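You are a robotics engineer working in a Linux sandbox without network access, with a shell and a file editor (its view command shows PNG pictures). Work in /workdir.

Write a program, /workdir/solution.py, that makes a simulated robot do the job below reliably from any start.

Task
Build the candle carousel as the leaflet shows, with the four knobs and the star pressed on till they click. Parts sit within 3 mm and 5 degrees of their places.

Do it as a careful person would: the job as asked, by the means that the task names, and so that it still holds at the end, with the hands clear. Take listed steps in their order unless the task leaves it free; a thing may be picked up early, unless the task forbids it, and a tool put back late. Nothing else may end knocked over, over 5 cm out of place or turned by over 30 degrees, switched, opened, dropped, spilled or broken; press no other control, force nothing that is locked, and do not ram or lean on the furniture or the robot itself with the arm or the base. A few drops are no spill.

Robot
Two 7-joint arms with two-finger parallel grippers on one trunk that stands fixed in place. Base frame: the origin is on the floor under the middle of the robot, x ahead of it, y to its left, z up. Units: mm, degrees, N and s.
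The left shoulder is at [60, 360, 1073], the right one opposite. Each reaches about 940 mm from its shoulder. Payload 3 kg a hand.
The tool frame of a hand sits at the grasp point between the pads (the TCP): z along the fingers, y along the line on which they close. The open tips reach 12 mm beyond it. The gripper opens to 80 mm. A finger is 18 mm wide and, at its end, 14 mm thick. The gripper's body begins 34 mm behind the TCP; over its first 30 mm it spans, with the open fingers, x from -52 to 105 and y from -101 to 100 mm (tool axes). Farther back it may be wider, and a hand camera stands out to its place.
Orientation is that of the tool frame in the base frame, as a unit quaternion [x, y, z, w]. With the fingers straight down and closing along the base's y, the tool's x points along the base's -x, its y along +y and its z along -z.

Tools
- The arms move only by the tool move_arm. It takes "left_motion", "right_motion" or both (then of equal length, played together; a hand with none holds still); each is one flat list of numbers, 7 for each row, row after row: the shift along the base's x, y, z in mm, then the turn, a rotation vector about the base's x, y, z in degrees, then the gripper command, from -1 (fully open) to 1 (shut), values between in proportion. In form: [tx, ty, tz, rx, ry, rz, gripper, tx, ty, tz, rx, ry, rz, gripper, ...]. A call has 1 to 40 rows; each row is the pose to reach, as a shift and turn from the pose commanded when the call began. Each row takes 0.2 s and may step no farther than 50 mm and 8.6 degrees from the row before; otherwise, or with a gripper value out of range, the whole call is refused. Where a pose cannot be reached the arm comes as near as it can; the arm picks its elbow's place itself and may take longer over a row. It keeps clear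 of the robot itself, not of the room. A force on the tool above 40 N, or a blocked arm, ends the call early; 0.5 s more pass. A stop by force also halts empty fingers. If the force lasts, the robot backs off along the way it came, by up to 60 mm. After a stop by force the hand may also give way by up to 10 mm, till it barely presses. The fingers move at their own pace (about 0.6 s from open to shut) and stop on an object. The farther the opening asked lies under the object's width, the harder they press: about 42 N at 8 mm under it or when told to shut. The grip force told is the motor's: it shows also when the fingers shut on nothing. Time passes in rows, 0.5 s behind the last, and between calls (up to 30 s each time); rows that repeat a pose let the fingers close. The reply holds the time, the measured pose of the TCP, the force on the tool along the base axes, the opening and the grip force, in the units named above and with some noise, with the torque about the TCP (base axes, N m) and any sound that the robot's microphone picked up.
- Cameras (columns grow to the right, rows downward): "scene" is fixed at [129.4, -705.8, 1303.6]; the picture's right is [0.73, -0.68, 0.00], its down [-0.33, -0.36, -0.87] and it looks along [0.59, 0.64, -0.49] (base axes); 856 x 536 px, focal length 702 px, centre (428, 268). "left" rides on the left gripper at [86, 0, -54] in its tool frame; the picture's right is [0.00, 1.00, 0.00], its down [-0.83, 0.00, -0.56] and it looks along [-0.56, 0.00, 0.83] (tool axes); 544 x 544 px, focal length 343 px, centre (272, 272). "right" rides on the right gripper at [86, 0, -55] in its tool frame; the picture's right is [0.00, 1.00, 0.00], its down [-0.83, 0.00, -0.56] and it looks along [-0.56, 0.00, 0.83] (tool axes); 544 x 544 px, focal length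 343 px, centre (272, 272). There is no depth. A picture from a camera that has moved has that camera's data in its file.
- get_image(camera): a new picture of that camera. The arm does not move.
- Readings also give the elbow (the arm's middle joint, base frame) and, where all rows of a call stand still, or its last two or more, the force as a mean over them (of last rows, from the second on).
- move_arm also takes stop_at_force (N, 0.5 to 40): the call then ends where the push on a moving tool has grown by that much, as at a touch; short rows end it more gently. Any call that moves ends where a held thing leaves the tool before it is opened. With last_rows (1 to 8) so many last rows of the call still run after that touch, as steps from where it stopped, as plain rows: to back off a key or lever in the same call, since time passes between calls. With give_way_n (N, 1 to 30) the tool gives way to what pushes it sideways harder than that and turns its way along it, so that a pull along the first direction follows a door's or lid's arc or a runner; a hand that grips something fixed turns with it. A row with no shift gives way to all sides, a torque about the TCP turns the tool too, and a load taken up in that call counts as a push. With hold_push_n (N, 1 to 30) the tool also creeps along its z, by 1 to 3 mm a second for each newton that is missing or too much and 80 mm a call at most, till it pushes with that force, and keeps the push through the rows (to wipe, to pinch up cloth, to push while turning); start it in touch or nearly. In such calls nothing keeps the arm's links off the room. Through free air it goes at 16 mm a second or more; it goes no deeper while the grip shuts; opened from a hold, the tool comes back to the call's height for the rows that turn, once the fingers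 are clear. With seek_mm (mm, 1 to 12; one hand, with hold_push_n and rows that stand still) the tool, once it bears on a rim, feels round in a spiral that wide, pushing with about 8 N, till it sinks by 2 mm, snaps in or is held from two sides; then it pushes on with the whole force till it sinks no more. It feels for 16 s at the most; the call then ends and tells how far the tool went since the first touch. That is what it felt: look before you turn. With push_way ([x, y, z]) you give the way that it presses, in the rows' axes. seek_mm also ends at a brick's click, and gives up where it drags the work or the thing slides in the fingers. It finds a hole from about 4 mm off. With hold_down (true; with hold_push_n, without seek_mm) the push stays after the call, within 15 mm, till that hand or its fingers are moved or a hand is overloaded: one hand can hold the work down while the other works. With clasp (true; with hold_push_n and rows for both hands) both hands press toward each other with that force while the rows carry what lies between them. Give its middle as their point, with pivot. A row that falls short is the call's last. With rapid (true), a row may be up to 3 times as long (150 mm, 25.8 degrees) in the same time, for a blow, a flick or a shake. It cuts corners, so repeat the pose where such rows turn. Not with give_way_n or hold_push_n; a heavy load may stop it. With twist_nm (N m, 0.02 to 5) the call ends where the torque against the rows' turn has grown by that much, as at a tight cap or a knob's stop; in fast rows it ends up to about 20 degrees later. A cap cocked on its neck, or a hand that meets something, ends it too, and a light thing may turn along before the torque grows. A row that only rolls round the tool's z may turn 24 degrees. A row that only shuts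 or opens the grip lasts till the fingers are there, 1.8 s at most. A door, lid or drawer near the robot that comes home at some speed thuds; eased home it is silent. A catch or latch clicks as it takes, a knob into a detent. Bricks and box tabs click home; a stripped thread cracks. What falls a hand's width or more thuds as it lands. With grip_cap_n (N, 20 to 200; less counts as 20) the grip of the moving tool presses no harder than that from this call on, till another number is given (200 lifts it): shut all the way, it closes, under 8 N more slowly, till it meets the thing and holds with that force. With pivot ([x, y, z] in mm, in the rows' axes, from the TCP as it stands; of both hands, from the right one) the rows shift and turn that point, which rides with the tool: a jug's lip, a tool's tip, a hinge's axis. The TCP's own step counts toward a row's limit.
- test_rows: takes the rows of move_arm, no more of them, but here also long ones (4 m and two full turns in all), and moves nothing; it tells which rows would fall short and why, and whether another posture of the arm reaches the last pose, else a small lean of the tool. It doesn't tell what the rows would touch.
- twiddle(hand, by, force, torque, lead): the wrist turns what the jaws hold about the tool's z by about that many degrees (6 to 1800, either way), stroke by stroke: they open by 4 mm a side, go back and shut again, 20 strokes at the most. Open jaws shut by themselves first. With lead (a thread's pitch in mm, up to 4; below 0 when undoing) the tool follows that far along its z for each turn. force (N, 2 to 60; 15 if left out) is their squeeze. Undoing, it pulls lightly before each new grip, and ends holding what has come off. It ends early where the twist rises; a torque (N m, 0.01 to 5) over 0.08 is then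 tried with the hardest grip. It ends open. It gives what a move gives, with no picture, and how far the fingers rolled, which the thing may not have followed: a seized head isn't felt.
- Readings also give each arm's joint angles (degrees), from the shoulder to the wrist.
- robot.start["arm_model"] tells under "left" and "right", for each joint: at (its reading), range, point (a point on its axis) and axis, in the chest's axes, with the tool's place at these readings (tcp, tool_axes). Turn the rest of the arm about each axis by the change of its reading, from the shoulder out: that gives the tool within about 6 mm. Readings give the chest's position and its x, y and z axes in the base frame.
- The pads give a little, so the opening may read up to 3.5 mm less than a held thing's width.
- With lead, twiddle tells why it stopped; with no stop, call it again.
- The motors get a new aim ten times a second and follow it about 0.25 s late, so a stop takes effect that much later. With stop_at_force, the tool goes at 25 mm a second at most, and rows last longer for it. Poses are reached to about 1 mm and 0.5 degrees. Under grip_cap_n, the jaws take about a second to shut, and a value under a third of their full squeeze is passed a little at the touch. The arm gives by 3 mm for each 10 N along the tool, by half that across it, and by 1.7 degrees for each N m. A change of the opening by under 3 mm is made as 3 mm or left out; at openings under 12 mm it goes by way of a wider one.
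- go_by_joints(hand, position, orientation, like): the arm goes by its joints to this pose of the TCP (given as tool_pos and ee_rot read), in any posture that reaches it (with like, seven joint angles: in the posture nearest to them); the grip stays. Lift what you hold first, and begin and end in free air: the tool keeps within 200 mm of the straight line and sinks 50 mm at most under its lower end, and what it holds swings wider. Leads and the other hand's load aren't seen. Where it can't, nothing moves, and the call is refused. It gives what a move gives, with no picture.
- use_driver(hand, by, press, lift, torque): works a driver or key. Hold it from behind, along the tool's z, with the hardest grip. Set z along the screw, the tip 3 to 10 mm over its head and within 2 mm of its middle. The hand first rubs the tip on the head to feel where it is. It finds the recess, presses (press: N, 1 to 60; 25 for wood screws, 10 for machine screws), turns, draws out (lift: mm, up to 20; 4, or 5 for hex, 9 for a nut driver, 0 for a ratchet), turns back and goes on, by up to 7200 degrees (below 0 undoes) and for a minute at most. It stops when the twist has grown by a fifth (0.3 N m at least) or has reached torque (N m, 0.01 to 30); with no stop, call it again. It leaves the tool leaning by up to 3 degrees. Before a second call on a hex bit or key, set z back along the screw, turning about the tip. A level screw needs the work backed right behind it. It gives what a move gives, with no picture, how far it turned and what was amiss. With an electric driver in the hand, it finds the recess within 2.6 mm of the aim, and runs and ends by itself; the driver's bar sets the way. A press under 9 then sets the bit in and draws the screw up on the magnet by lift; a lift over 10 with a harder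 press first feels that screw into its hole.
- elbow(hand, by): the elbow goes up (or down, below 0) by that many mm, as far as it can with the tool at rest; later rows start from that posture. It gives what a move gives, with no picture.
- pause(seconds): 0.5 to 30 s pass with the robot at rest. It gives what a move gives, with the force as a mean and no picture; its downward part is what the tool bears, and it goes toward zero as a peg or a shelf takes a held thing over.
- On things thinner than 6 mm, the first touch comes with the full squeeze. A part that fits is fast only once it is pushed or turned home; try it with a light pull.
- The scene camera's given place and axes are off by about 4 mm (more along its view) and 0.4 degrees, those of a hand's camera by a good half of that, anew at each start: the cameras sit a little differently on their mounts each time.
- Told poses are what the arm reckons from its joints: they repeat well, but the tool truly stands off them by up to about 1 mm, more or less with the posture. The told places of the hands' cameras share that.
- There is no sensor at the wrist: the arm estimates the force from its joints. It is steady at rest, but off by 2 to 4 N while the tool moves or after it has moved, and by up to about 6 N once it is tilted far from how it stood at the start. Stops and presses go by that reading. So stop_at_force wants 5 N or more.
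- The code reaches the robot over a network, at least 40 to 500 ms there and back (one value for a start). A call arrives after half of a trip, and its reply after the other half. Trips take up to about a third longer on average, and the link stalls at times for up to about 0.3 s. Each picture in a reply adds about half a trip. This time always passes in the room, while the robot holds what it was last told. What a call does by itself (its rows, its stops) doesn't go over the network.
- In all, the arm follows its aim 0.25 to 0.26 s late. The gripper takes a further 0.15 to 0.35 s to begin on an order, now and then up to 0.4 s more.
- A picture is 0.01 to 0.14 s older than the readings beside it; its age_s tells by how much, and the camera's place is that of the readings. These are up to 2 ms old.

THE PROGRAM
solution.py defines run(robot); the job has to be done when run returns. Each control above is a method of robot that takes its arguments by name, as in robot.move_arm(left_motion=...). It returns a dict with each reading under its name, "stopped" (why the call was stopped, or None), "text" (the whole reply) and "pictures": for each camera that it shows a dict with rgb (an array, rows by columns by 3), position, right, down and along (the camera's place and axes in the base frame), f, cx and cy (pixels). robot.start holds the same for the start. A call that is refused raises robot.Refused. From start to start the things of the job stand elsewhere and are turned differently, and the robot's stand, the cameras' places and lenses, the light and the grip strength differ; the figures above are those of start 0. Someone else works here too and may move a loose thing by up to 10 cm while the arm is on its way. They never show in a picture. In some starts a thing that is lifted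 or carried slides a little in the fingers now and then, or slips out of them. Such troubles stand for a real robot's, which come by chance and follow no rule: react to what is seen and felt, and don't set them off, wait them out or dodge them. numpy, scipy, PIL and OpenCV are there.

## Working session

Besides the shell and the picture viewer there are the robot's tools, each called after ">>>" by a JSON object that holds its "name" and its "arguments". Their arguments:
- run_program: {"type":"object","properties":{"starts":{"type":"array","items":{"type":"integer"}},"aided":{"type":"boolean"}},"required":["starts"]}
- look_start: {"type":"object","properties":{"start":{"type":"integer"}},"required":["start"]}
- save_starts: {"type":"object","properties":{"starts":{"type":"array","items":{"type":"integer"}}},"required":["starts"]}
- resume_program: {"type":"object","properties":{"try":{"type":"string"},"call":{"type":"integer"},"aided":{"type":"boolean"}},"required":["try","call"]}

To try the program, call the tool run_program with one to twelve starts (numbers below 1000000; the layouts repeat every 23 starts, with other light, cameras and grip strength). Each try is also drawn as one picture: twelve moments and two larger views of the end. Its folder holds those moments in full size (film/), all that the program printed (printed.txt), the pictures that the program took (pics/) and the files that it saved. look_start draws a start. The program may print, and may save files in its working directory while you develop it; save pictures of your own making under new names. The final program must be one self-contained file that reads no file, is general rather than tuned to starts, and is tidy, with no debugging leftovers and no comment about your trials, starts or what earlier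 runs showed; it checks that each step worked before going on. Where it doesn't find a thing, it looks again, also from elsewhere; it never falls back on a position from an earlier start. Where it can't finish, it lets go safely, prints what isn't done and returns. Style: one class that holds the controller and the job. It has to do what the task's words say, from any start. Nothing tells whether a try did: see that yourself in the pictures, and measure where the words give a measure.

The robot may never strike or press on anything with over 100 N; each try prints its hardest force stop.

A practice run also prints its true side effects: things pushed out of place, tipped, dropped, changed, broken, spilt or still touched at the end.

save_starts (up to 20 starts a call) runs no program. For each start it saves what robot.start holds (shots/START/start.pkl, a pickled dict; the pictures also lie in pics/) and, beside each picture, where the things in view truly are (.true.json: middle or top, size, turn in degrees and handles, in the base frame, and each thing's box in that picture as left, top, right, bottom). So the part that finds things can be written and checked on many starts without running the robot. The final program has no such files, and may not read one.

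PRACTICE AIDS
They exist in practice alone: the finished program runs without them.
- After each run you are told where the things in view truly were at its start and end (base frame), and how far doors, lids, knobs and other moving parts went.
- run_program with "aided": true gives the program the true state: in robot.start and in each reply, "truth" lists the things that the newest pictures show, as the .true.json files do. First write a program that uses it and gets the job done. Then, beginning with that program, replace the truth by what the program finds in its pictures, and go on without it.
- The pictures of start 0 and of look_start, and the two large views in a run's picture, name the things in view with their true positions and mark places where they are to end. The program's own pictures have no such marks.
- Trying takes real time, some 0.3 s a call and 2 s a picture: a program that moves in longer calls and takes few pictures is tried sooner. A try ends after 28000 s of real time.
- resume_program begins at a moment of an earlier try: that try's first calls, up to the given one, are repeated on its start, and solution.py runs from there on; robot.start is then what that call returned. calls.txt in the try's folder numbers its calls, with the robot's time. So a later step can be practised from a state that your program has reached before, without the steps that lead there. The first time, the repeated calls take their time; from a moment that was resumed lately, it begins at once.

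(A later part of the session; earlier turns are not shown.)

```bash
cd /workdir && ls && wc -l src/*.py && cat src/g_job.py
```

```text
__pycache__
ana.py
build.py
cam.py
dev.py
ds.py
dv.py
ed.py
harness.py
lg.sh
lib.py
mont.py
pics
pk.py
prm.py
rect.py
runs
shots
solution.py
src
src_ctx2
src_ctx3
start0
sv.py
t1.py
t10.py
t11.py
t12.py
t13.py
t14.py
t2.py
t20.py
t21.py
t22.py
t23.py
t24.py
t25.py
t26.py
t27.py
t28.py
t29.py
t3.py
t30.py
t31.py
t32.py
t33.py
t34.py
t35.py
t4.py
t5.py
t6.py
t7.py
t8.py
t9.py
tab.py
v
   78 src/a_head.py
  145 src/b_shapes.py
  169 src/c_parts.py
  172 src/d_vision.py
  183 src/e_search.py
  285 src/f_room.py
  508 src/g_job.py
 1540 total


# ---------------------------------------------------------------- the controller and the job

SEARCH_ORDER = ("turntable", "fan", "brace", "spindle", "pillar", "candle", "tree", "star", "knob")
SURVEYS = ([(570, 460, 0), (720, 460, -15), (720, 260, 0), (570, 260, 0), (570, 60, 10), (720, 60, 0)],
           [(540, 520, -35), (660, 560, -60), (700, 340, -50), (560, 180, 40), (690, 150, 50), (600, -20, 30)])
SEEN = 0.28


class Carousel:
    """Finds the parts and puts them together with both arms."""

    def __init__(self, robot):
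        self.robot, self.reading = robot, robot.start
        self.hands = [self.make_hand("left", 1), self.make_hand("right", -1)]
        self.shoulders = [hand.shoulder for hand in self.hands]
        self.things, self.holders, self.doubted = [], [], []
        self.ground = Record(floor=np.full(MAP_SIZE[::-1], TABLE, np.float32), leaflet=None)
        self.base_in_reach, self.unchecked = False, None

    def make_hand(self, name, side):
        start = self.robot.start
        hand = Record(name=name, side=side, opening=80.0, held=None, mount=None, balance=None,
                      rest=pose((450, 450 * side, 1050)) @ DOWN,
                      shoulder=np.add(start["chest position"], start["arm_model"][name]["point"][0]))
        hand.camera_offset = start["pictures"][name]["position"] - (self.tool(hand) @ CAMERA)[:3, 3]
        return hand

    # ------------------------------------------------------------ what stands where

    def all_of(self, kind):
        return [thing for thing in self.things if thing.kind == kind]

    def base(self):
        if not self.all_of("base"):
            raise RuntimeError("the base cannot be found")
        return self.all_of("base")[0]

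    def seated(self, kind):
        return [thing for thing in self.all_of(kind) if thing.seat is not None]

    def placed(self, *without):
        return [(PARTS[thing.kind].shape, thing.pose) for thing in self.things
                if not any(thing is other for other in without)] + self.holders

    def heights(self, *without):
        return height_map(self.ground.floor, self.placed(*without))

    def seat_pose(self, kind, seat):
        return (self.seated("turntable")[0] if kind == "tree" else self.base()).pose @ PARTS[kind].seats[seat]

    def free_seats(self, kind):
        taken = [thing.seat for thing in self.seated(kind)]
        return [seat for seat in range(len(PARTS[kind].seats)) if seat not in taken]

    def carry_along(self, things, change):
        for thing in things:
            thing.pose = change @ thing.pose

    def assembly(self):
        return [thing for thing in self.things if thing.seat is not None]

    def forget(self, thing):
        self.things = [other for other in self.things if other is not thing]

    # ------------------------------------------------------------ moving

    def tool(self, hand):
        return pose(self.reading[hand.name + "_tool_pos"], Rotation.from_quat(self.reading[hand.name + "_ee_rot"]).as_matrix())

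    def width(self, hand):
        return self.reading[hand.name + "_grip_width"]

    def off(self, hand, goal):
        return length(self.tool(hand)[:3, 3] - goal[:3, 3])

    def follow(self, hand, tools, **guard):
        """Plays tool poses as rows. Tells whether it got through them without being stopped."""
        while tools:
            start, rows = self.tool(hand), []
            tools = between(start, tools[0], 45, 7.5) + tools[1:]
            for tool in tools[:40]:
                turn = turn_of(tool[:3, :3] @ start[:3, :3].T)
                if length(turn) > 100:
                    break
                rows += [*(tool[:3, 3] - start[:3, 3]), *turn, 1 - hand.opening / 40]
            self.reading = self.robot.move_arm(**{hand.name + "_motion": [float(value) for value in rows]}, **guard)
            if hand.held and self.width(hand) < 2.0:
                kind, hand.held = hand.held.kind, None
                raise RuntimeError(f"the {kind} slipped out of the hand")
            if self.reading["stopped"]:
                return False
            tools = tools[len(rows) // 7:]
        return True

    def slide(self, hand, goal, step=20.0, **guard):
        return self.follow(hand, between(self.tool(hand), goal, step, step / 3) + [goal], **guard)

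    def feel_to(self, hand, goal, slow_from=12.0, force=7.0):
        """Goes to a pose, slowly at the end, and stops at a touch. Tells whether it touched nothing."""
        way = between(self.tool(hand), goal, 1.25, 1.0)
        quick = max(len(way) - int(slow_from / 1.25), 0)
        return self.follow(hand, way[3:quick:4] + way[quick:] + [goal], stop_at_force=force)

    def rise(self, hand, height, step=12.0):
        self.slide(hand, shifted(self.tool(hand), height * UP), step)

    def lift_elbows(self):
        """Over many moves the elbows wander to where the joints run out."""
        for hand in self.hands:
            if abs(self.reading[hand.name + "_joint angles"][2]) > 30:
                self.reading = self.robot.elbow(hand=hand.name, by=300)

    def set_opening(self, hand, opening):
        hand.opening = opening
        self.follow(hand, [self.tool(hand)] * 3)

    def bulk(self, hand):
        """Points on the hand and on what it holds, in the tool frame, with room for that to slide down."""
        points = hand_points(int(max(hand.opening, self.width(hand))))
        if not hand.held:
            return points
        skin = apply(hand.held.pose, PARTS[hand.held.kind].shape.skin)
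        return np.vstack([points, skin, skin + (0, 0, 16)])

    def travel(self, hand, goal):
        """Goes over everything to where the way down to a pose begins. The other hand first makes room."""
        for other in self.hands:
            if other is not hand and self.off(other, other.rest) > 20:
                self.transit(other, other.rest)
        self.transit(hand, goal)

    def transit(self, hand, goal):
        way = route(hand.shoulder, self.heights(), self.tool(hand), goal, self.bulk(hand))
        if not self.follow(hand, way + way[-1:]):
            raise RuntimeError(f"the {hand.name} arm was stopped on its way")
        if self.off(hand, way[-1]) > 4 or length(turn_of(inverse(way[-1]) @ self.tool(hand))) > 3:
            raise RuntimeError(f"the {hand.name} arm did not reach its pose")

    # ------------------------------------------------------------ looking

    def picture(self, hand):
        return self.robot.get_image(camera=hand.name)["pictures"][hand.name]

    def view_of(self, hand, picture):
        tool = shifted(told_pose(picture), -hand.camera_offset) @ inverse(CAMERA)
        view = make_view(picture, tool @ hand.mount, tool, self.width(hand))
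        if hand.balance:
            add_colours(view, hand.balance)
        return view

    def look(self, hand):
        return self.view_of(hand, self.picture(hand))

    def survey(self, stations):
        """Views of the whole table. The first ones also give each camera's mount and colour cast."""
        views = []
        self.lift_elbows()
        for hand in self.hands:
            hand.opening, pictures = 80.0, []
            for x, y, azimuth in stations:
                self.travel(hand, pose((x, hand.side * y + 30, 990)) @ hand_turn(hand.side * azimuth, 0))
                pictures.append(self.picture(hand))
            if hand.mount is None:
                hand.mount = camera_mount(pictures)
                hand.balance = colour_balance([self.view_of(hand, picture) for picture in pictures])
            views += [self.view_of(hand, picture) for picture in pictures]
        return views

    def take_stock(self):
        """Finds all loose parts anew, with a second round of views if some are missing."""
        views = []
        for stations in SURVEYS:
            views += self.survey(stations)
            self.ground, self.things = read_table(views, self.ground), self.assembly()
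            self.find_base(views)
            for kind in SEARCH_ORDER:
                self.add_found(kind, views)
            if all(len(self.all_of(kind)) == len(PARTS[kind].seats) for kind in PARTS):
                break
        if not self.holders:
            self.holders = [(PARTS[thing.kind].holder, pose(thing.pose[:3, 3])) for thing in self.things
                            if PARTS[thing.kind].holder and thing.seat is None and thing.pose[2, 2] > 0.9]

    def find_base(self, views):
        """Finds the base, and with it whatever has been put on it."""
        starts = [where for _, where in search("base", (0,), views, (), *SEARCH_BOX, 2)]
        last, load, results = self.base().pose if self.things else np.eye(4), self.placed()[1:len(self.things)], []
        for start in starts + [last] * bool(self.things):
            start = max(start @ turns_about(4), key=lambda turned: turned[:3, 0] @ last[:3, 0])
            others = [(shape, start @ inverse(last) @ where) for shape, where in load]
            results.append(measure("base", start, best_views(views, start[:3, 3], 4), others))
        best = max(results, key=lambda result: result.score, default=None)
        if best and best.share > 0.22:
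            self.things = self.things or [Record(kind="base", pose=last, seat=0)]
            self.carry_along(self.things, best.pose @ inverse(last))

    def add_found(self, kind, views):
        """Parts that come in holders are looked for upright first."""
        this = PARTS[kind]
        for tilts in dict.fromkeys([(0,) if this.holder else this.tilts, this.tilts]):
            lacking = len(this.seats) - len(self.all_of(kind))
            if lacking:
                found = find(kind, tilts, views, self.placed(), self.ground, lacking)
                found.sort(key=lambda result: sum(length(result.pose[:3, 3] - place) < 20 for place in self.doubted)
                           - result.trust)
                self.things += [Record(kind=kind, pose=result.pose, seat=None) for result in found[:lacking]]

    def look_at(self, point):
        """Two close views of a point, by the hand that gets them best."""
        arm, tools = outlooks(self.shoulders, self.heights(), point)
        hand, views = self.hands[arm], []
        hand.opening = 80.0
        for tool in sorted(tools, key=lambda tool: self.off(hand, tool)):
            self.travel(hand, tool)
            views.append(self.look(hand))
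        return views

    def inspect(self, thing):
        """Measures a loose part from close by."""
        this = PARTS[thing.kind]
        middle = apply(thing.pose, this.shape.middle)
        views, others = self.look_at(middle), beside(self.placed(thing), middle)
        if this.topples:
            result = settle(thing.kind, this.tilts, thing.pose, views, others, self.ground.floor)
        else:
            result = measure(thing.kind, thing.pose, views, others, reaches=(8, 5, 3, 1.8, 1.0))
        if result.share < SEEN:
            self.doubted.append(thing.pose[:3, 3])
            raise RuntimeError(f"the {thing.kind} is not where it was")
        self.carry_along(self.assembly() if thing.kind == "base" else [thing], result.pose @ inverse(thing.pose))

    def measure_held(self, hand, view):
        """Corrects where the held part sits between the pads, where it may have slid or swung.
        Tells whether it was seen there."""
        held, this = hand.held, PARTS[hand.held.kind]
        across, results = view.tool[:3, 1], []
        for slid, swung in product((0, 5, 10, 15, 21), (0, -12, 12)):
            start = shifted(view.tool @ pose(turn=(0, swung, 0)) @ held.pose, -slid * UP)
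            axes = np.column_stack([unit(np.cross(across, start[:3, 2])), across, start[:3, 2]])
            result = fit(this.shape, start, [view], (1.5, 0.3, 2.5, 0.5, 4, 3 if this.period else 0.01), (),
                         (7, 4, 2, 1.0), apply(inverse(start), view.tool[:3, 3]), axes)
            results.append((result.score - (0.03 * result.seen if slid or swung else 0), result))
        result = max(results, key=lambda pair: pair[0])[1]
        if result.share > SEEN:
            held.pose = inverse(view.tool) @ result.pose
            view.blockers.append((this.shape, result.pose))
        return result.share > SEEN

    def measure_seat(self, kind, seat, view):
        """Follows the base if it has shifted, and gives the seat's pose as its host shows it."""
        base, hosts = self.base(), self.seated(PARTS[kind].host)
        result = fit(PARTS["base"].shape, base.pose, [view], (2, 2, 0.7, 0.02, 0.02, 1.5), self.placed(base))
        if result.share > SEEN:
            self.carry_along(self.assembly(), result.pose @ inverse(base.pose))
        elif result.seen > 300:
            raise RuntimeError("the base is not where it was")
        change, frame = np.eye(4), hosts[0].pose if len(hosts) == 1 else base.pose
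        if hosts[0] is not base:
            spins = hosts[0].kind in ("turntable", "fan")
            group = hosts + (self.seated("tree") if kind == "tree" else [])
            shape = make_shape(*[moved(piece, inverse(frame) @ thing.pose) for thing in group for piece in PARTS[thing.kind].shape.pieces])
            result = max((fit(shape, frame @ standing((0, 0, 0), yaw), [view], (0.8, 0.8, 0.5, 0.5, 0.5, 6 if spins else 0.7),
                              self.placed(*group), pivot=(0, 0, 0)) for yaw in ((0, -9, 9, -18, 18) if spins else (0,))),
                         key=lambda option: option.score)
            if result.share > SEEN:
                change = result.pose @ inverse(frame)
            if kind == "tree":
                self.carry_along(group, change)
                change = np.eye(4)
        return change @ self.seat_pose(kind, seat)

    def stands_at(self, thing, views):
        """How far above its seat the views show a part, or None if it is not there. Its turn is taken from them."""
        this, others = PARTS[thing.kind], self.placed(thing)
        starts = [(height, 0) for height in np.arange(0, min(this.entry, 21), 4)]
        starts += [(0, yaw) for yaw in range(12, this.period if this.yaws > 4 else 0, 12)]
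        results = []
        for height, yaw in starts:
            result = fit(this.shape, thing.pose @ standing(height * UP, yaw), views,
                         (1.5, 1.5, 2, 1, 1, 8 if this.period else 0.01), others)
            results.append((result.score - (0.03 * result.seen if height else 0), result))
        result = max(results, key=lambda pair: pair[0])[1]
        error = inverse(thing.pose) @ result.pose
        if result.share < SEEN or length(error[:2, 3]) > 3 or angle(error[:3, 2], UP) > 5:
            return None
        thing.pose = thing.pose @ standing((0, 0, 0), heading(error[:3, 0]))
        return error[2, 3]

    # ------------------------------------------------------------ taking and placing

    def pick(self, thing, move):
        """Takes a part, after a last look from right above it."""
        hand, shape = self.hands[move.arm], PARTS[thing.kind].shape
        hand.opening, grasp = move.style.opening, move.start @ move.style.grasp
        self.travel(hand, shifted(grasp, 20 * UP))
        result = fit(shape, thing.pose, [self.look(hand)], (1, 1, 0.4, 0.3, 0.3, 0.3), self.placed(thing),
                     pivot=apply(inverse(thing.pose), grasp[:3, 3]))
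        if result.share < SEEN * 0.7 and result.seen > 80:
            raise RuntimeError(f"the {thing.kind} has been moved")
        if result.share > SEEN:
            grasp = result.pose @ inverse(thing.pose) @ grasp
        self.feel_to(hand, grasp)
        if self.off(hand, grasp) > 3:
            raise RuntimeError(f"the fingers met something on their way to the {thing.kind}")
        self.set_opening(hand, 0.0)
        if not -3.6 < self.width(hand) - move.style.width < 2.5:
            raise RuntimeError(f"the fingers missed the {thing.kind}")
        self.forget(thing)
        hand.held = Record(kind=thing.kind, pose=inverse(move.style.grasp), move=move)
        return hand

    def let_go(self, hand, seat=None):
        held, hand.held = hand.held, None
        thing = Record(kind=held.kind, pose=self.tool(hand) @ held.pose, seat=seat)
        self.things.insert(0 if held.kind == "base" else len(self.things), thing)
        self.set_opening(hand, held.move.style.opening)
        return thing

    def set_down(self, hand, goal):
        self.travel(hand, shifted(goal @ inverse(hand.held.pose), 10 * UP))
        self.measure_held(hand, self.look(hand))
        self.feel_to(hand, shifted(goal @ inverse(hand.held.pose), -1.0 * UP), force=6.0)
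        thing = self.let_go(hand)
        self.rise(hand, 40)
        if angle(thing.pose[:3, 2], UP) < 25:
            thing.pose = pose(thing.pose[:3, 3], swing(thing.pose[:3, 2], UP)) @ pose(turn=thing.pose[:3, :3])

    def tool_for(self, hand, seat_pose, like):
        """The tool pose that puts the held part on a seat, turned about as in the pose like."""
        yaws = PARTS[hand.held.kind].yaws
        yaw = heading((inverse(seat_pose) @ like @ hand.held.pose)[:3, 0])
        return seat_pose @ standing((0, 0, 0), yaw if yaws > 4 else round(yaw / 90) * 90) @ inverse(hand.held.pose)

    def short_of(self, hand, tool):
        return self.tool(hand)[2, 3] - tool[2, 3]

    def insert(self, hand, move):
        """Puts the held part on its seat, with a new look at both before each try."""
        kind, this = hand.held.kind, PARTS[hand.held.kind]
        tool, caught = move.goal @ inverse(hand.held.pose), 16 if kind == "brace" else this.entry - 3.5
        self.unchecked = Record(kind=kind, pose=move.goal, seat=move.seat)
        self.travel(hand, shifted(tool, (this.entry + 28) * UP))
        for attempt in range(4):
            self.feel_to(hand, shifted(tool, (this.entry + (16 if attempt else 28)) * UP), slow_from=0)
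            view = self.look(hand)
            if not self.measure_held(hand, view):
                raise RuntimeError(f"the {kind} has turned in the hand")
            tool = self.tool_for(hand, self.measure_seat(kind, move.seat, view), tool)
            if side_room(room_over(self.heights()), [tool], hand_points(move.style.opening))[0] < 0:
                raise RuntimeError(f"the {kind} has slid too far in the hand")
            self.feel_to(hand, shifted(tool, (this.entry + 7) * UP), slow_from=0)
            self.feel_to(hand, shifted(tool, -4 * UP), slow_from=min(this.entry + 12, 45))
            if self.short_of(hand, tool) > caught and attempt:
                self.follow(hand, [self.tool(hand)] * 2, hold_push_n=10, seek_mm=4, push_way=[0, 0, -1])
            if self.short_of(hand, tool) < caught:
                break
            self.rise(hand, 10)
        else:
            raise RuntimeError(f"the {kind} does not go on")
        self.press_home(hand, tool)

    def press_home(self, hand, tool):
        """Pushes the held part the rest of the way to where the tool pose has it, and lets it go."""
        thing, this = self.unchecked, PARTS[hand.held.kind]
        thing.clicked = False
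        for force in (16.0, 24.0, 32.0):
            if thing.clicked if this.clicks else self.short_of(hand, tool) < 1.5:
                break
            self.feel_to(hand, shifted(tool, -(3 + 0.3 * force) * UP), slow_from=45, force=force)
            thing.clicked = "click" in self.reading["text"]
        seat = self.seat_pose(thing.kind, thing.seat)
        thing.pose = seat @ standing((0, 0, 0), heading((inverse(seat) @ self.tool(hand) @ hand.held.pose)[:3, 0]))
        self.forget(self.let_go(hand))
        self.rise(hand, 45)

    def check_seat(self, hand):
        """Makes sure that the part last brought to its seat is home, and presses it again if it stands high."""
        thing, this = self.unchecked, PARTS[self.unchecked.kind]
        self.things.append(thing)
        height = self.stands_at(thing, [self.look(hand)])
        if height is None or height > 1.5:
            height = self.stands_at(thing, self.look_at(apply(thing.pose, this.shape.middle)))
        if height is None:
            self.forget(thing)
            self.unchecked = None
            raise RuntimeError(f"the {thing.kind} is not in its seat")
        self.unchecked = None

    # ------------------------------------------------------------ the job

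    def spots_for(self, thing, top):
        """Free places to set a part down, outside the lane of the base."""
        base, bare = self.base().pose[:3, 3], self.ground.bare & (top == self.ground.floor)
        bare[cells(base - (0, 125, 0))[0]:cells(base + (0, 125, 0))[0]] = False
        return free_spots(bare, top, PARTS[thing.kind].shape.radius * 0.6, (620, base[1]), 20)

    def plan_for(self, thing):
        top = self.heights(thing)
        return plan(thing.kind, thing.pose, self.seat_goals(thing.kind), self.spots_for(thing, top), self.shoulders,
                    room_over(top))

    def seat_goals(self, kind):
        """Goals in the free seats. Those behind the others, as seen from the arm, are cheaper."""
        shoulder = self.shoulders[0 if kind == "tree" else 1]
        away = {seat: length(self.seat_pose(kind, seat)[:2, 3] - shoulder[:2]) for seat in self.free_seats(kind)}
        return [(self.seat_pose(kind, seat) @ turn, (max(away.values()) - away[seat]) / 20, seat)
                for seat in away for turn in turns_about(PARTS[kind].yaws)]

    def carry_out(self, thing, move):
        if move.cost == np.inf:
            raise RuntimeError(f"there is no way to take the {thing.kind}")
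        hand = self.pick(thing, move)
        self.rise(hand, 22, 5.0)
        if move.seat is None:
            self.set_down(hand, move.goal)
        else:
            self.insert(hand, move)
            self.check_seat(hand)

    def advance(self, kind):
        """Brings one part of a kind into its seat, or a step nearer to it."""
        loose = [thing for thing in self.all_of(kind) if thing.seat is None]
        if not loose:
            raise RuntimeError(f"a {kind} cannot be found")
        if len(loose) > 1:
            loose.sort(key=lambda thing: self.plan_for(thing).cost)
        self.lift_elbows()
        self.inspect(loose[0])
        self.carry_out(loose[0], self.plan_for(loose[0]))

    def working_place(self):
        """A place for the base near the table's front edge and clear of the mats."""
        place = self.base().pose[:3, 3]
        rows, columns = np.nonzero(depth_in(self.ground.table & (self.ground.floor == TABLE)) > 107)
        options = np.vstack([place_of(rows, columns), place[:2]])
        cost = abs(options[:, 0] - 640) + abs(options[:, 1] - place[1]) * 2
        return np.r_[options[cost.argmin()], place[2]]

    def clear_lane(self, goal):
        """Sets aside the parts that lie on the base or in its way."""
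        lane = np.linspace(self.base().pose[:2, 3], goal[:2], 12)
        for thing in [thing for thing in self.things if PARTS[thing.kind].topples]:
            points = apply(thing.pose, PARTS[thing.kind].shape.skin)
            if np.linalg.norm(points[:, None, :2] - lane, axis=2).min() < 107:
                self.inspect(thing)
                top = self.heights(thing)
                goals = parking(thing.kind, self.spots_for(thing, top))
                self.carry_out(thing, best_moves(thing.kind, [thing.pose], goals, self.shoulders, room_over(top))[0])

    def draw_base_near(self):
        """Slides the base toward the table's front edge, so that both arms reach all round it."""
        base, goal = self.base(), self.working_place()
        self.clear_lane(goal)
        if length(goal - base.pose[:3, 3]) > 15:
            self.inspect(base)
            goals = [(pose(goal, base.pose[:3, :3]) @ turn, 0, 0) for turn in turns_about(4)]
            move = best_moves("base", [base.pose], goals, self.shoulders, room_over(self.heights(base)))[0]
            if move.cost < np.inf:
                hand = self.pick(base, move)
                self.rise(hand, 1.5)
                self.feel_to(hand, shifted(self.tool(hand), (goal - base.pose[:3, 3]) * (1, 1, 0)), force=12)
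                self.feel_to(hand, shifted(self.tool(hand), -2 * UP))
                base = self.let_go(hand, 0)
                base.pose = standing((*base.pose[:2, 3], TABLE), heading(base.pose[:3, 0]))
                self.rise(hand, 30)
        self.inspect(base)
        self.base_in_reach = True

    def recover(self):
        """Puts back what a hand still holds, and opens fingers that are shut."""
        for hand in self.hands:
            if hand.held:
                self.unchecked = None
                self.set_down(hand, hand.held.move.start)
            elif hand.opening == 0:
                self.set_opening(hand, min(self.width(hand) + 12, 80))
            if self.unchecked and hand.opening < 80:
                self.rise(hand, 30)
                self.check_seat(hand)

    def unfinished(self):
        return [kind for kind in PARTS if self.free_seats(kind)]

    def build(self):
        """Works through the leaflet. After a hitch it takes stock again; it gives up where many tries bring nothing."""
        tries, in_doubt = np.zeros(1 + sum(len(this.seats) for this in PARTS.values()), int), True
        while self.unfinished() and tries[len(self.assembly())] < 10:
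            tries[len(self.assembly())] += 1
            try:
                if in_doubt:
                    self.recover()
                    self.take_stock()
                    in_doubt = False
                if not self.base_in_reach:
                    self.draw_base_near()
                self.advance(self.unfinished()[0])
            except (RuntimeError, self.robot.Refused) as hitch:
                print("Hitch:", hitch)
                in_doubt = True
        for hand in self.hands:
            self.transit(hand, hand.rest)
        print("Not done: " + ", ".join(self.unfinished()) if self.unfinished() else "The carousel is built.")


def run(robot):
    Carousel(robot).build()
```

```bash
cd /workdir && cat harness.py build.py ed.py lg.sh sv.py
```

```text
"""dev wrapper: logs calls, fits and views of lib.Carousel"""
import os
os.environ['OMP_NUM_THREADS']='1'; os.environ['OPENBLAS_NUM_THREADS']='1'
import sys, gzip, json, pickle, time, traceback, shutil, importlib.util
import numpy as np, cv2
cv2.setNumThreads(1)
def load():
    shutil.copy('/workdir/lib.py','lib_used.py')
    sp=importlib.util.spec_from_file_location('lib','lib_used.py'); m=importlib.util.module_from_spec(sp); sys.modules['lib']=m; sp.loader.exec_module(m); return m
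def ps(L,p): return '(%.1f %.1f %.1f | t%.1f az%.0f yaw%.1f)'%(*p[:3,3],L.angle(p[:3,2],L.UP),L.heading(p[:3,2]),L.heading(p[:3,0]))
class Spy:
    def __init__(s,robot,log,L): s.r=robot; s.start=robot.start; s.Refused=robot.Refused; s.log=log; s.n=0; s.truth=None; s.L=L
    def __getattr__(s,name):
        f=getattr(s.r,name)
        def call(**kw):
            s.n+=1
            try: r=f(**kw)
            except s.r.Refused as e: s.log('  #%d REFUSED %s %s'%(s.n,name,e)); raise
            if name=='get_image': s.truth=r.get('truth'); return r
            if 'heard' in r['text'] or 'click' in r['text'] or 'thud' in r['text']: s.log('   SOUND '+' / '.join(l for l in r['text'].split('\n') if 'click' in l or 'thud' in l or 'heard' in l)[:200])
            h='left' if 'left_motion' in kw or kw.get('hand')=='left' else 'right'
            if h+'_tool_pos' not in r: s.log('  #%d %s %s'%(s.n,name,r['text'])); return r
            std=('tool_pos','ee_rot','_force','torque','width','angles','elbow',"z of",'position','axes','mean force')
            ex={k:v for k,v in r.items() if not k.endswith(std) and k not in('stopped','text','time_s','truth','pictures')}
            m=kw.get(h+'_motion',[0]*7); o={k:v for k,v in kw.items() if not k.endswith('_motion')}
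            s.log('  #%d %.0fs %s n%d d(%.1f %.1f %.1f)%s -> %s F%s w%.1f j%s %s %s'%(s.n,r['time_s'],h[0],len(m)//7,*m[-7:-4],o or '',r[h+'_tool_pos'],r[h+'_force'],r[h+'_grip_width'],[round(a) for a in r[h+'_joint angles']],r['stopped'] or '',ex or ''))
            return r
        return call
def make(robot):
    L=load(); out=open('log.txt','w'); t0=time.time(); stack=[]
    def log(t): out.write(t+'\n'); out.flush()
    spy=Spy(robot,log,L); C=L.Carousel; dump=open('views.pkl','wb'); count=[0]
    def short(a):
        if isinstance(a,np.ndarray): return ps(L,a) if a.shape==(4,4) else str(np.round(a,1))
        if hasattr(a,'name'): return a.name
        if hasattr(a,'kind'): return a.kind+ps(L,a.pose)
        if hasattr(a,'style'): return 'move[%.1f arm%d seat%s open%d pick%s put%s]'%(a.cost,a.arm,a.seat,a.style.opening,ps(L,a.start@a.style.grasp),ps(L,a.goal@a.style.grasp))
        if hasattr(a,'cost'): return 'nomove'
        if isinstance(a,(str,int,float,bool,np.bool_)) or a is None: return str(a)
        return '.'
    def wrap(name):
        f=getattr(C,name)
        def g(self,*a,**k):
            if name=='advance':
                os.makedirs('states',exist_ok=True); log('STATE call %d'%spy.n)
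                with gzip.open('states/%d.pkl'%spy.n,'wb',1) as f_: pickle.dump(dict({k:v for k,v in vars(self).items() if k not in('robot','log','reading','holders','take_stock')},holders=[([k for k in L.PARTS if L.PARTS[k].holder is s][0],p) for s,p in self.holders],reading={k:v for k,v in self.reading.items() if k not in('pictures','truth')}),f_)
            log('%s> %s %s  [%.0f]'%(' '*len(stack),name,' '.join(map(short,a)),time.time()-t0)); stack.append(name)
            try: r=f(self,*a,**k)
            except Exception as e: log('!! %s: %r'%(name,e)); raise
            finally: stack.pop()
            if name=='take_stock':
                for t in self.things: log('   stock %s seat %s'%(short(t),t.seat))
                pickle.dump(('stock',[(t.kind,t.pose,t.seat) for t in self.things],self.ground),dump)
            elif name=='inspect': log('   = '+short(a[0]))
            elif r is not None and not hasattr(r,'name') and short(r)!='.': log('%s< %s %s'%(' '*len(stack),name,short(r)))
            return r
        setattr(C,name,g)
    for n in ('take_stock','inspect','measure_held','measure_seat','stands_at','check_seat','press_home','clear_lane','working_place','pick','set_down','insert','press','plan_for','advance','draw_base_near','recover','let_go','look_at','clear_way','tap_home'):
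        if hasattr(C,n): wrap(n)
    fit=L.fit
    def fit2(shape,start,views,*a,**k):
        r=fit(shape,start,views,*a,**k)
        if sys._getframe(1).f_code.co_name in('measure_held','measure_seat','stands_at','pick','<genexpr>') and stack and stack[-1] in('measure_held','measure_seat','stands_at','pick'):
            log('     fit share %.2f seen %.0f d%s r%s doubt%s'%(r.share,r.seen,np.round(r.pose[:3,3]-start[:3,3],1),np.round(L.turn_of(r.pose[:3,:3]@start[:3,:3].T),1),np.round(r.doubt,1)))
        return r
    L.fit=fit2
    vo=C.view_of; seen=set()
    def view_of(self,hand,pic):
        v=vo(self,hand,pic)
        if hand.balance:
            pickle.dump(('view',dict(i=count[0],call=spy.n,hand=hand.name,png=cv2.imencode('.png',v.rgb)[1],pic={k:x for k,x in pic.items() if k!='rgb'},pose=v.pose,tool=v.tool,w=self.width(hand),balance=hand.balance,stack=list(stack),truth=spy.truth,
                things=[(t.kind,t.pose,t.seat) for t in self.things],held=hand.held and (hand.held.kind,hand.held.pose))),dump); dump.flush()
            if 'take_stock' not in stack:
                log('    view %d %s'%(count[0],ps(L,v.tool)))
            count[0]+=1
        return v
    C.view_of=view_of
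    if robot.start.get('time_s',0)>1:
        run_,call=json.load(open('/workdir/resume.json')); c=C.__new__(C); vars(c).update(pickle.load(gzip.open('/workdir/runs/%s/states/%d.pkl'%(run_,call)))); c.robot=spy; spy.n=call
        c.holders=[(L.PARTS[k].holder,p) for k,p in c.holders]; ts=c.take_stock; first=[1]
        c.take_stock=lambda: first.pop() if first else ts()
    else: c=C(spy)
    c.log=log
    return L,c
def run(robot):
    L,c=make(robot)
    try: c.build()
    except Exception: c.log(traceback.format_exc()); print(traceback.format_exc()[-600:])
def scout(robot):
    """survey, then close looks at the small parts"""
    L,c=make(robot); c.take_stock()
    for t in c.all_of('knob')+c.all_of('star')+[t for t in c.all_of('tree') if t.pose[2,2]<0.7]:
        try: c.inspect(t)
        except RuntimeError as e: pass
full=run
def run(robot):
    s=int(os.getcwd().split('start')[-1].split('/')[0]) if 'start' in os.getcwd() else 0
    try: (scout if 2300<=s<2323 else full)(robot)
    except Exception: print(traceback.format_exc()[-600:])
import glob
def text(skip=()): return ''.join(open(f).read() for f in sorted(glob.glob('/workdir/src/*.py')) if not any(k in f for k in skip))
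if __name__=='__main__':
    t=text(); open('/workdir/lib.py','w').write(t)
def sub(f,a,b):
    f='/workdir/src/'+f; t=open(f).read(); assert t.count(a)==1,(f,t.count(a),a); open(f,'w').write(t.replace(a,b))
def block(f,first,nxt,new):
    """replace from text `first` up to (not including) text `nxt` (None: end of file)"""
    f='/workdir/src/'+f; t=open(f).read(); assert t.count(first)==1,(t.count(first),first); i=t.index(first); j=t.index(nxt,i+1) if nxt else len(t); open(f,'w').write(t[:i]+new+t[j:])
#!/bin/bash
# lg.sh RUN FROM TO [width]
sed -n "$2,$3p" /workdir/runs/$1/log.txt | sed "s/ j\[[^]]*\]//; s/{'stop_at_force': \([0-9.]*\)}/ G\1/; s/stopped in row \([0-9]*\) ([a-z]* hand): the force on the tool changed by as much as was asked[^{]*/TOUCH@\1 /; s/ doubt\[.*//; s/ move\[.*\]  \[/ [/" | sed "s,'stops so far': '[^']*',," | grep -v "fit share" | grep -v "^ *> \(plan_for\|look_at\|let_go\|measure_held\|measure_seat\)" | cut -c1-${4:-190}
"""sv.py RUN i j k ... : montage of views with the model overlaid"""
from ana import *
D=load(sys.argv[1]); raw='-r' in sys.argv
ims=[(mk(D.raw[int(i)]).rgb if raw else overlay(D.raw[int(i)])) for i in sys.argv[2:] if i!='-r']
mont(ims,'v/m.png',3 if len(ims)!=4 else 2,scale=0.8 if len(ims)>2 else 1)
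```

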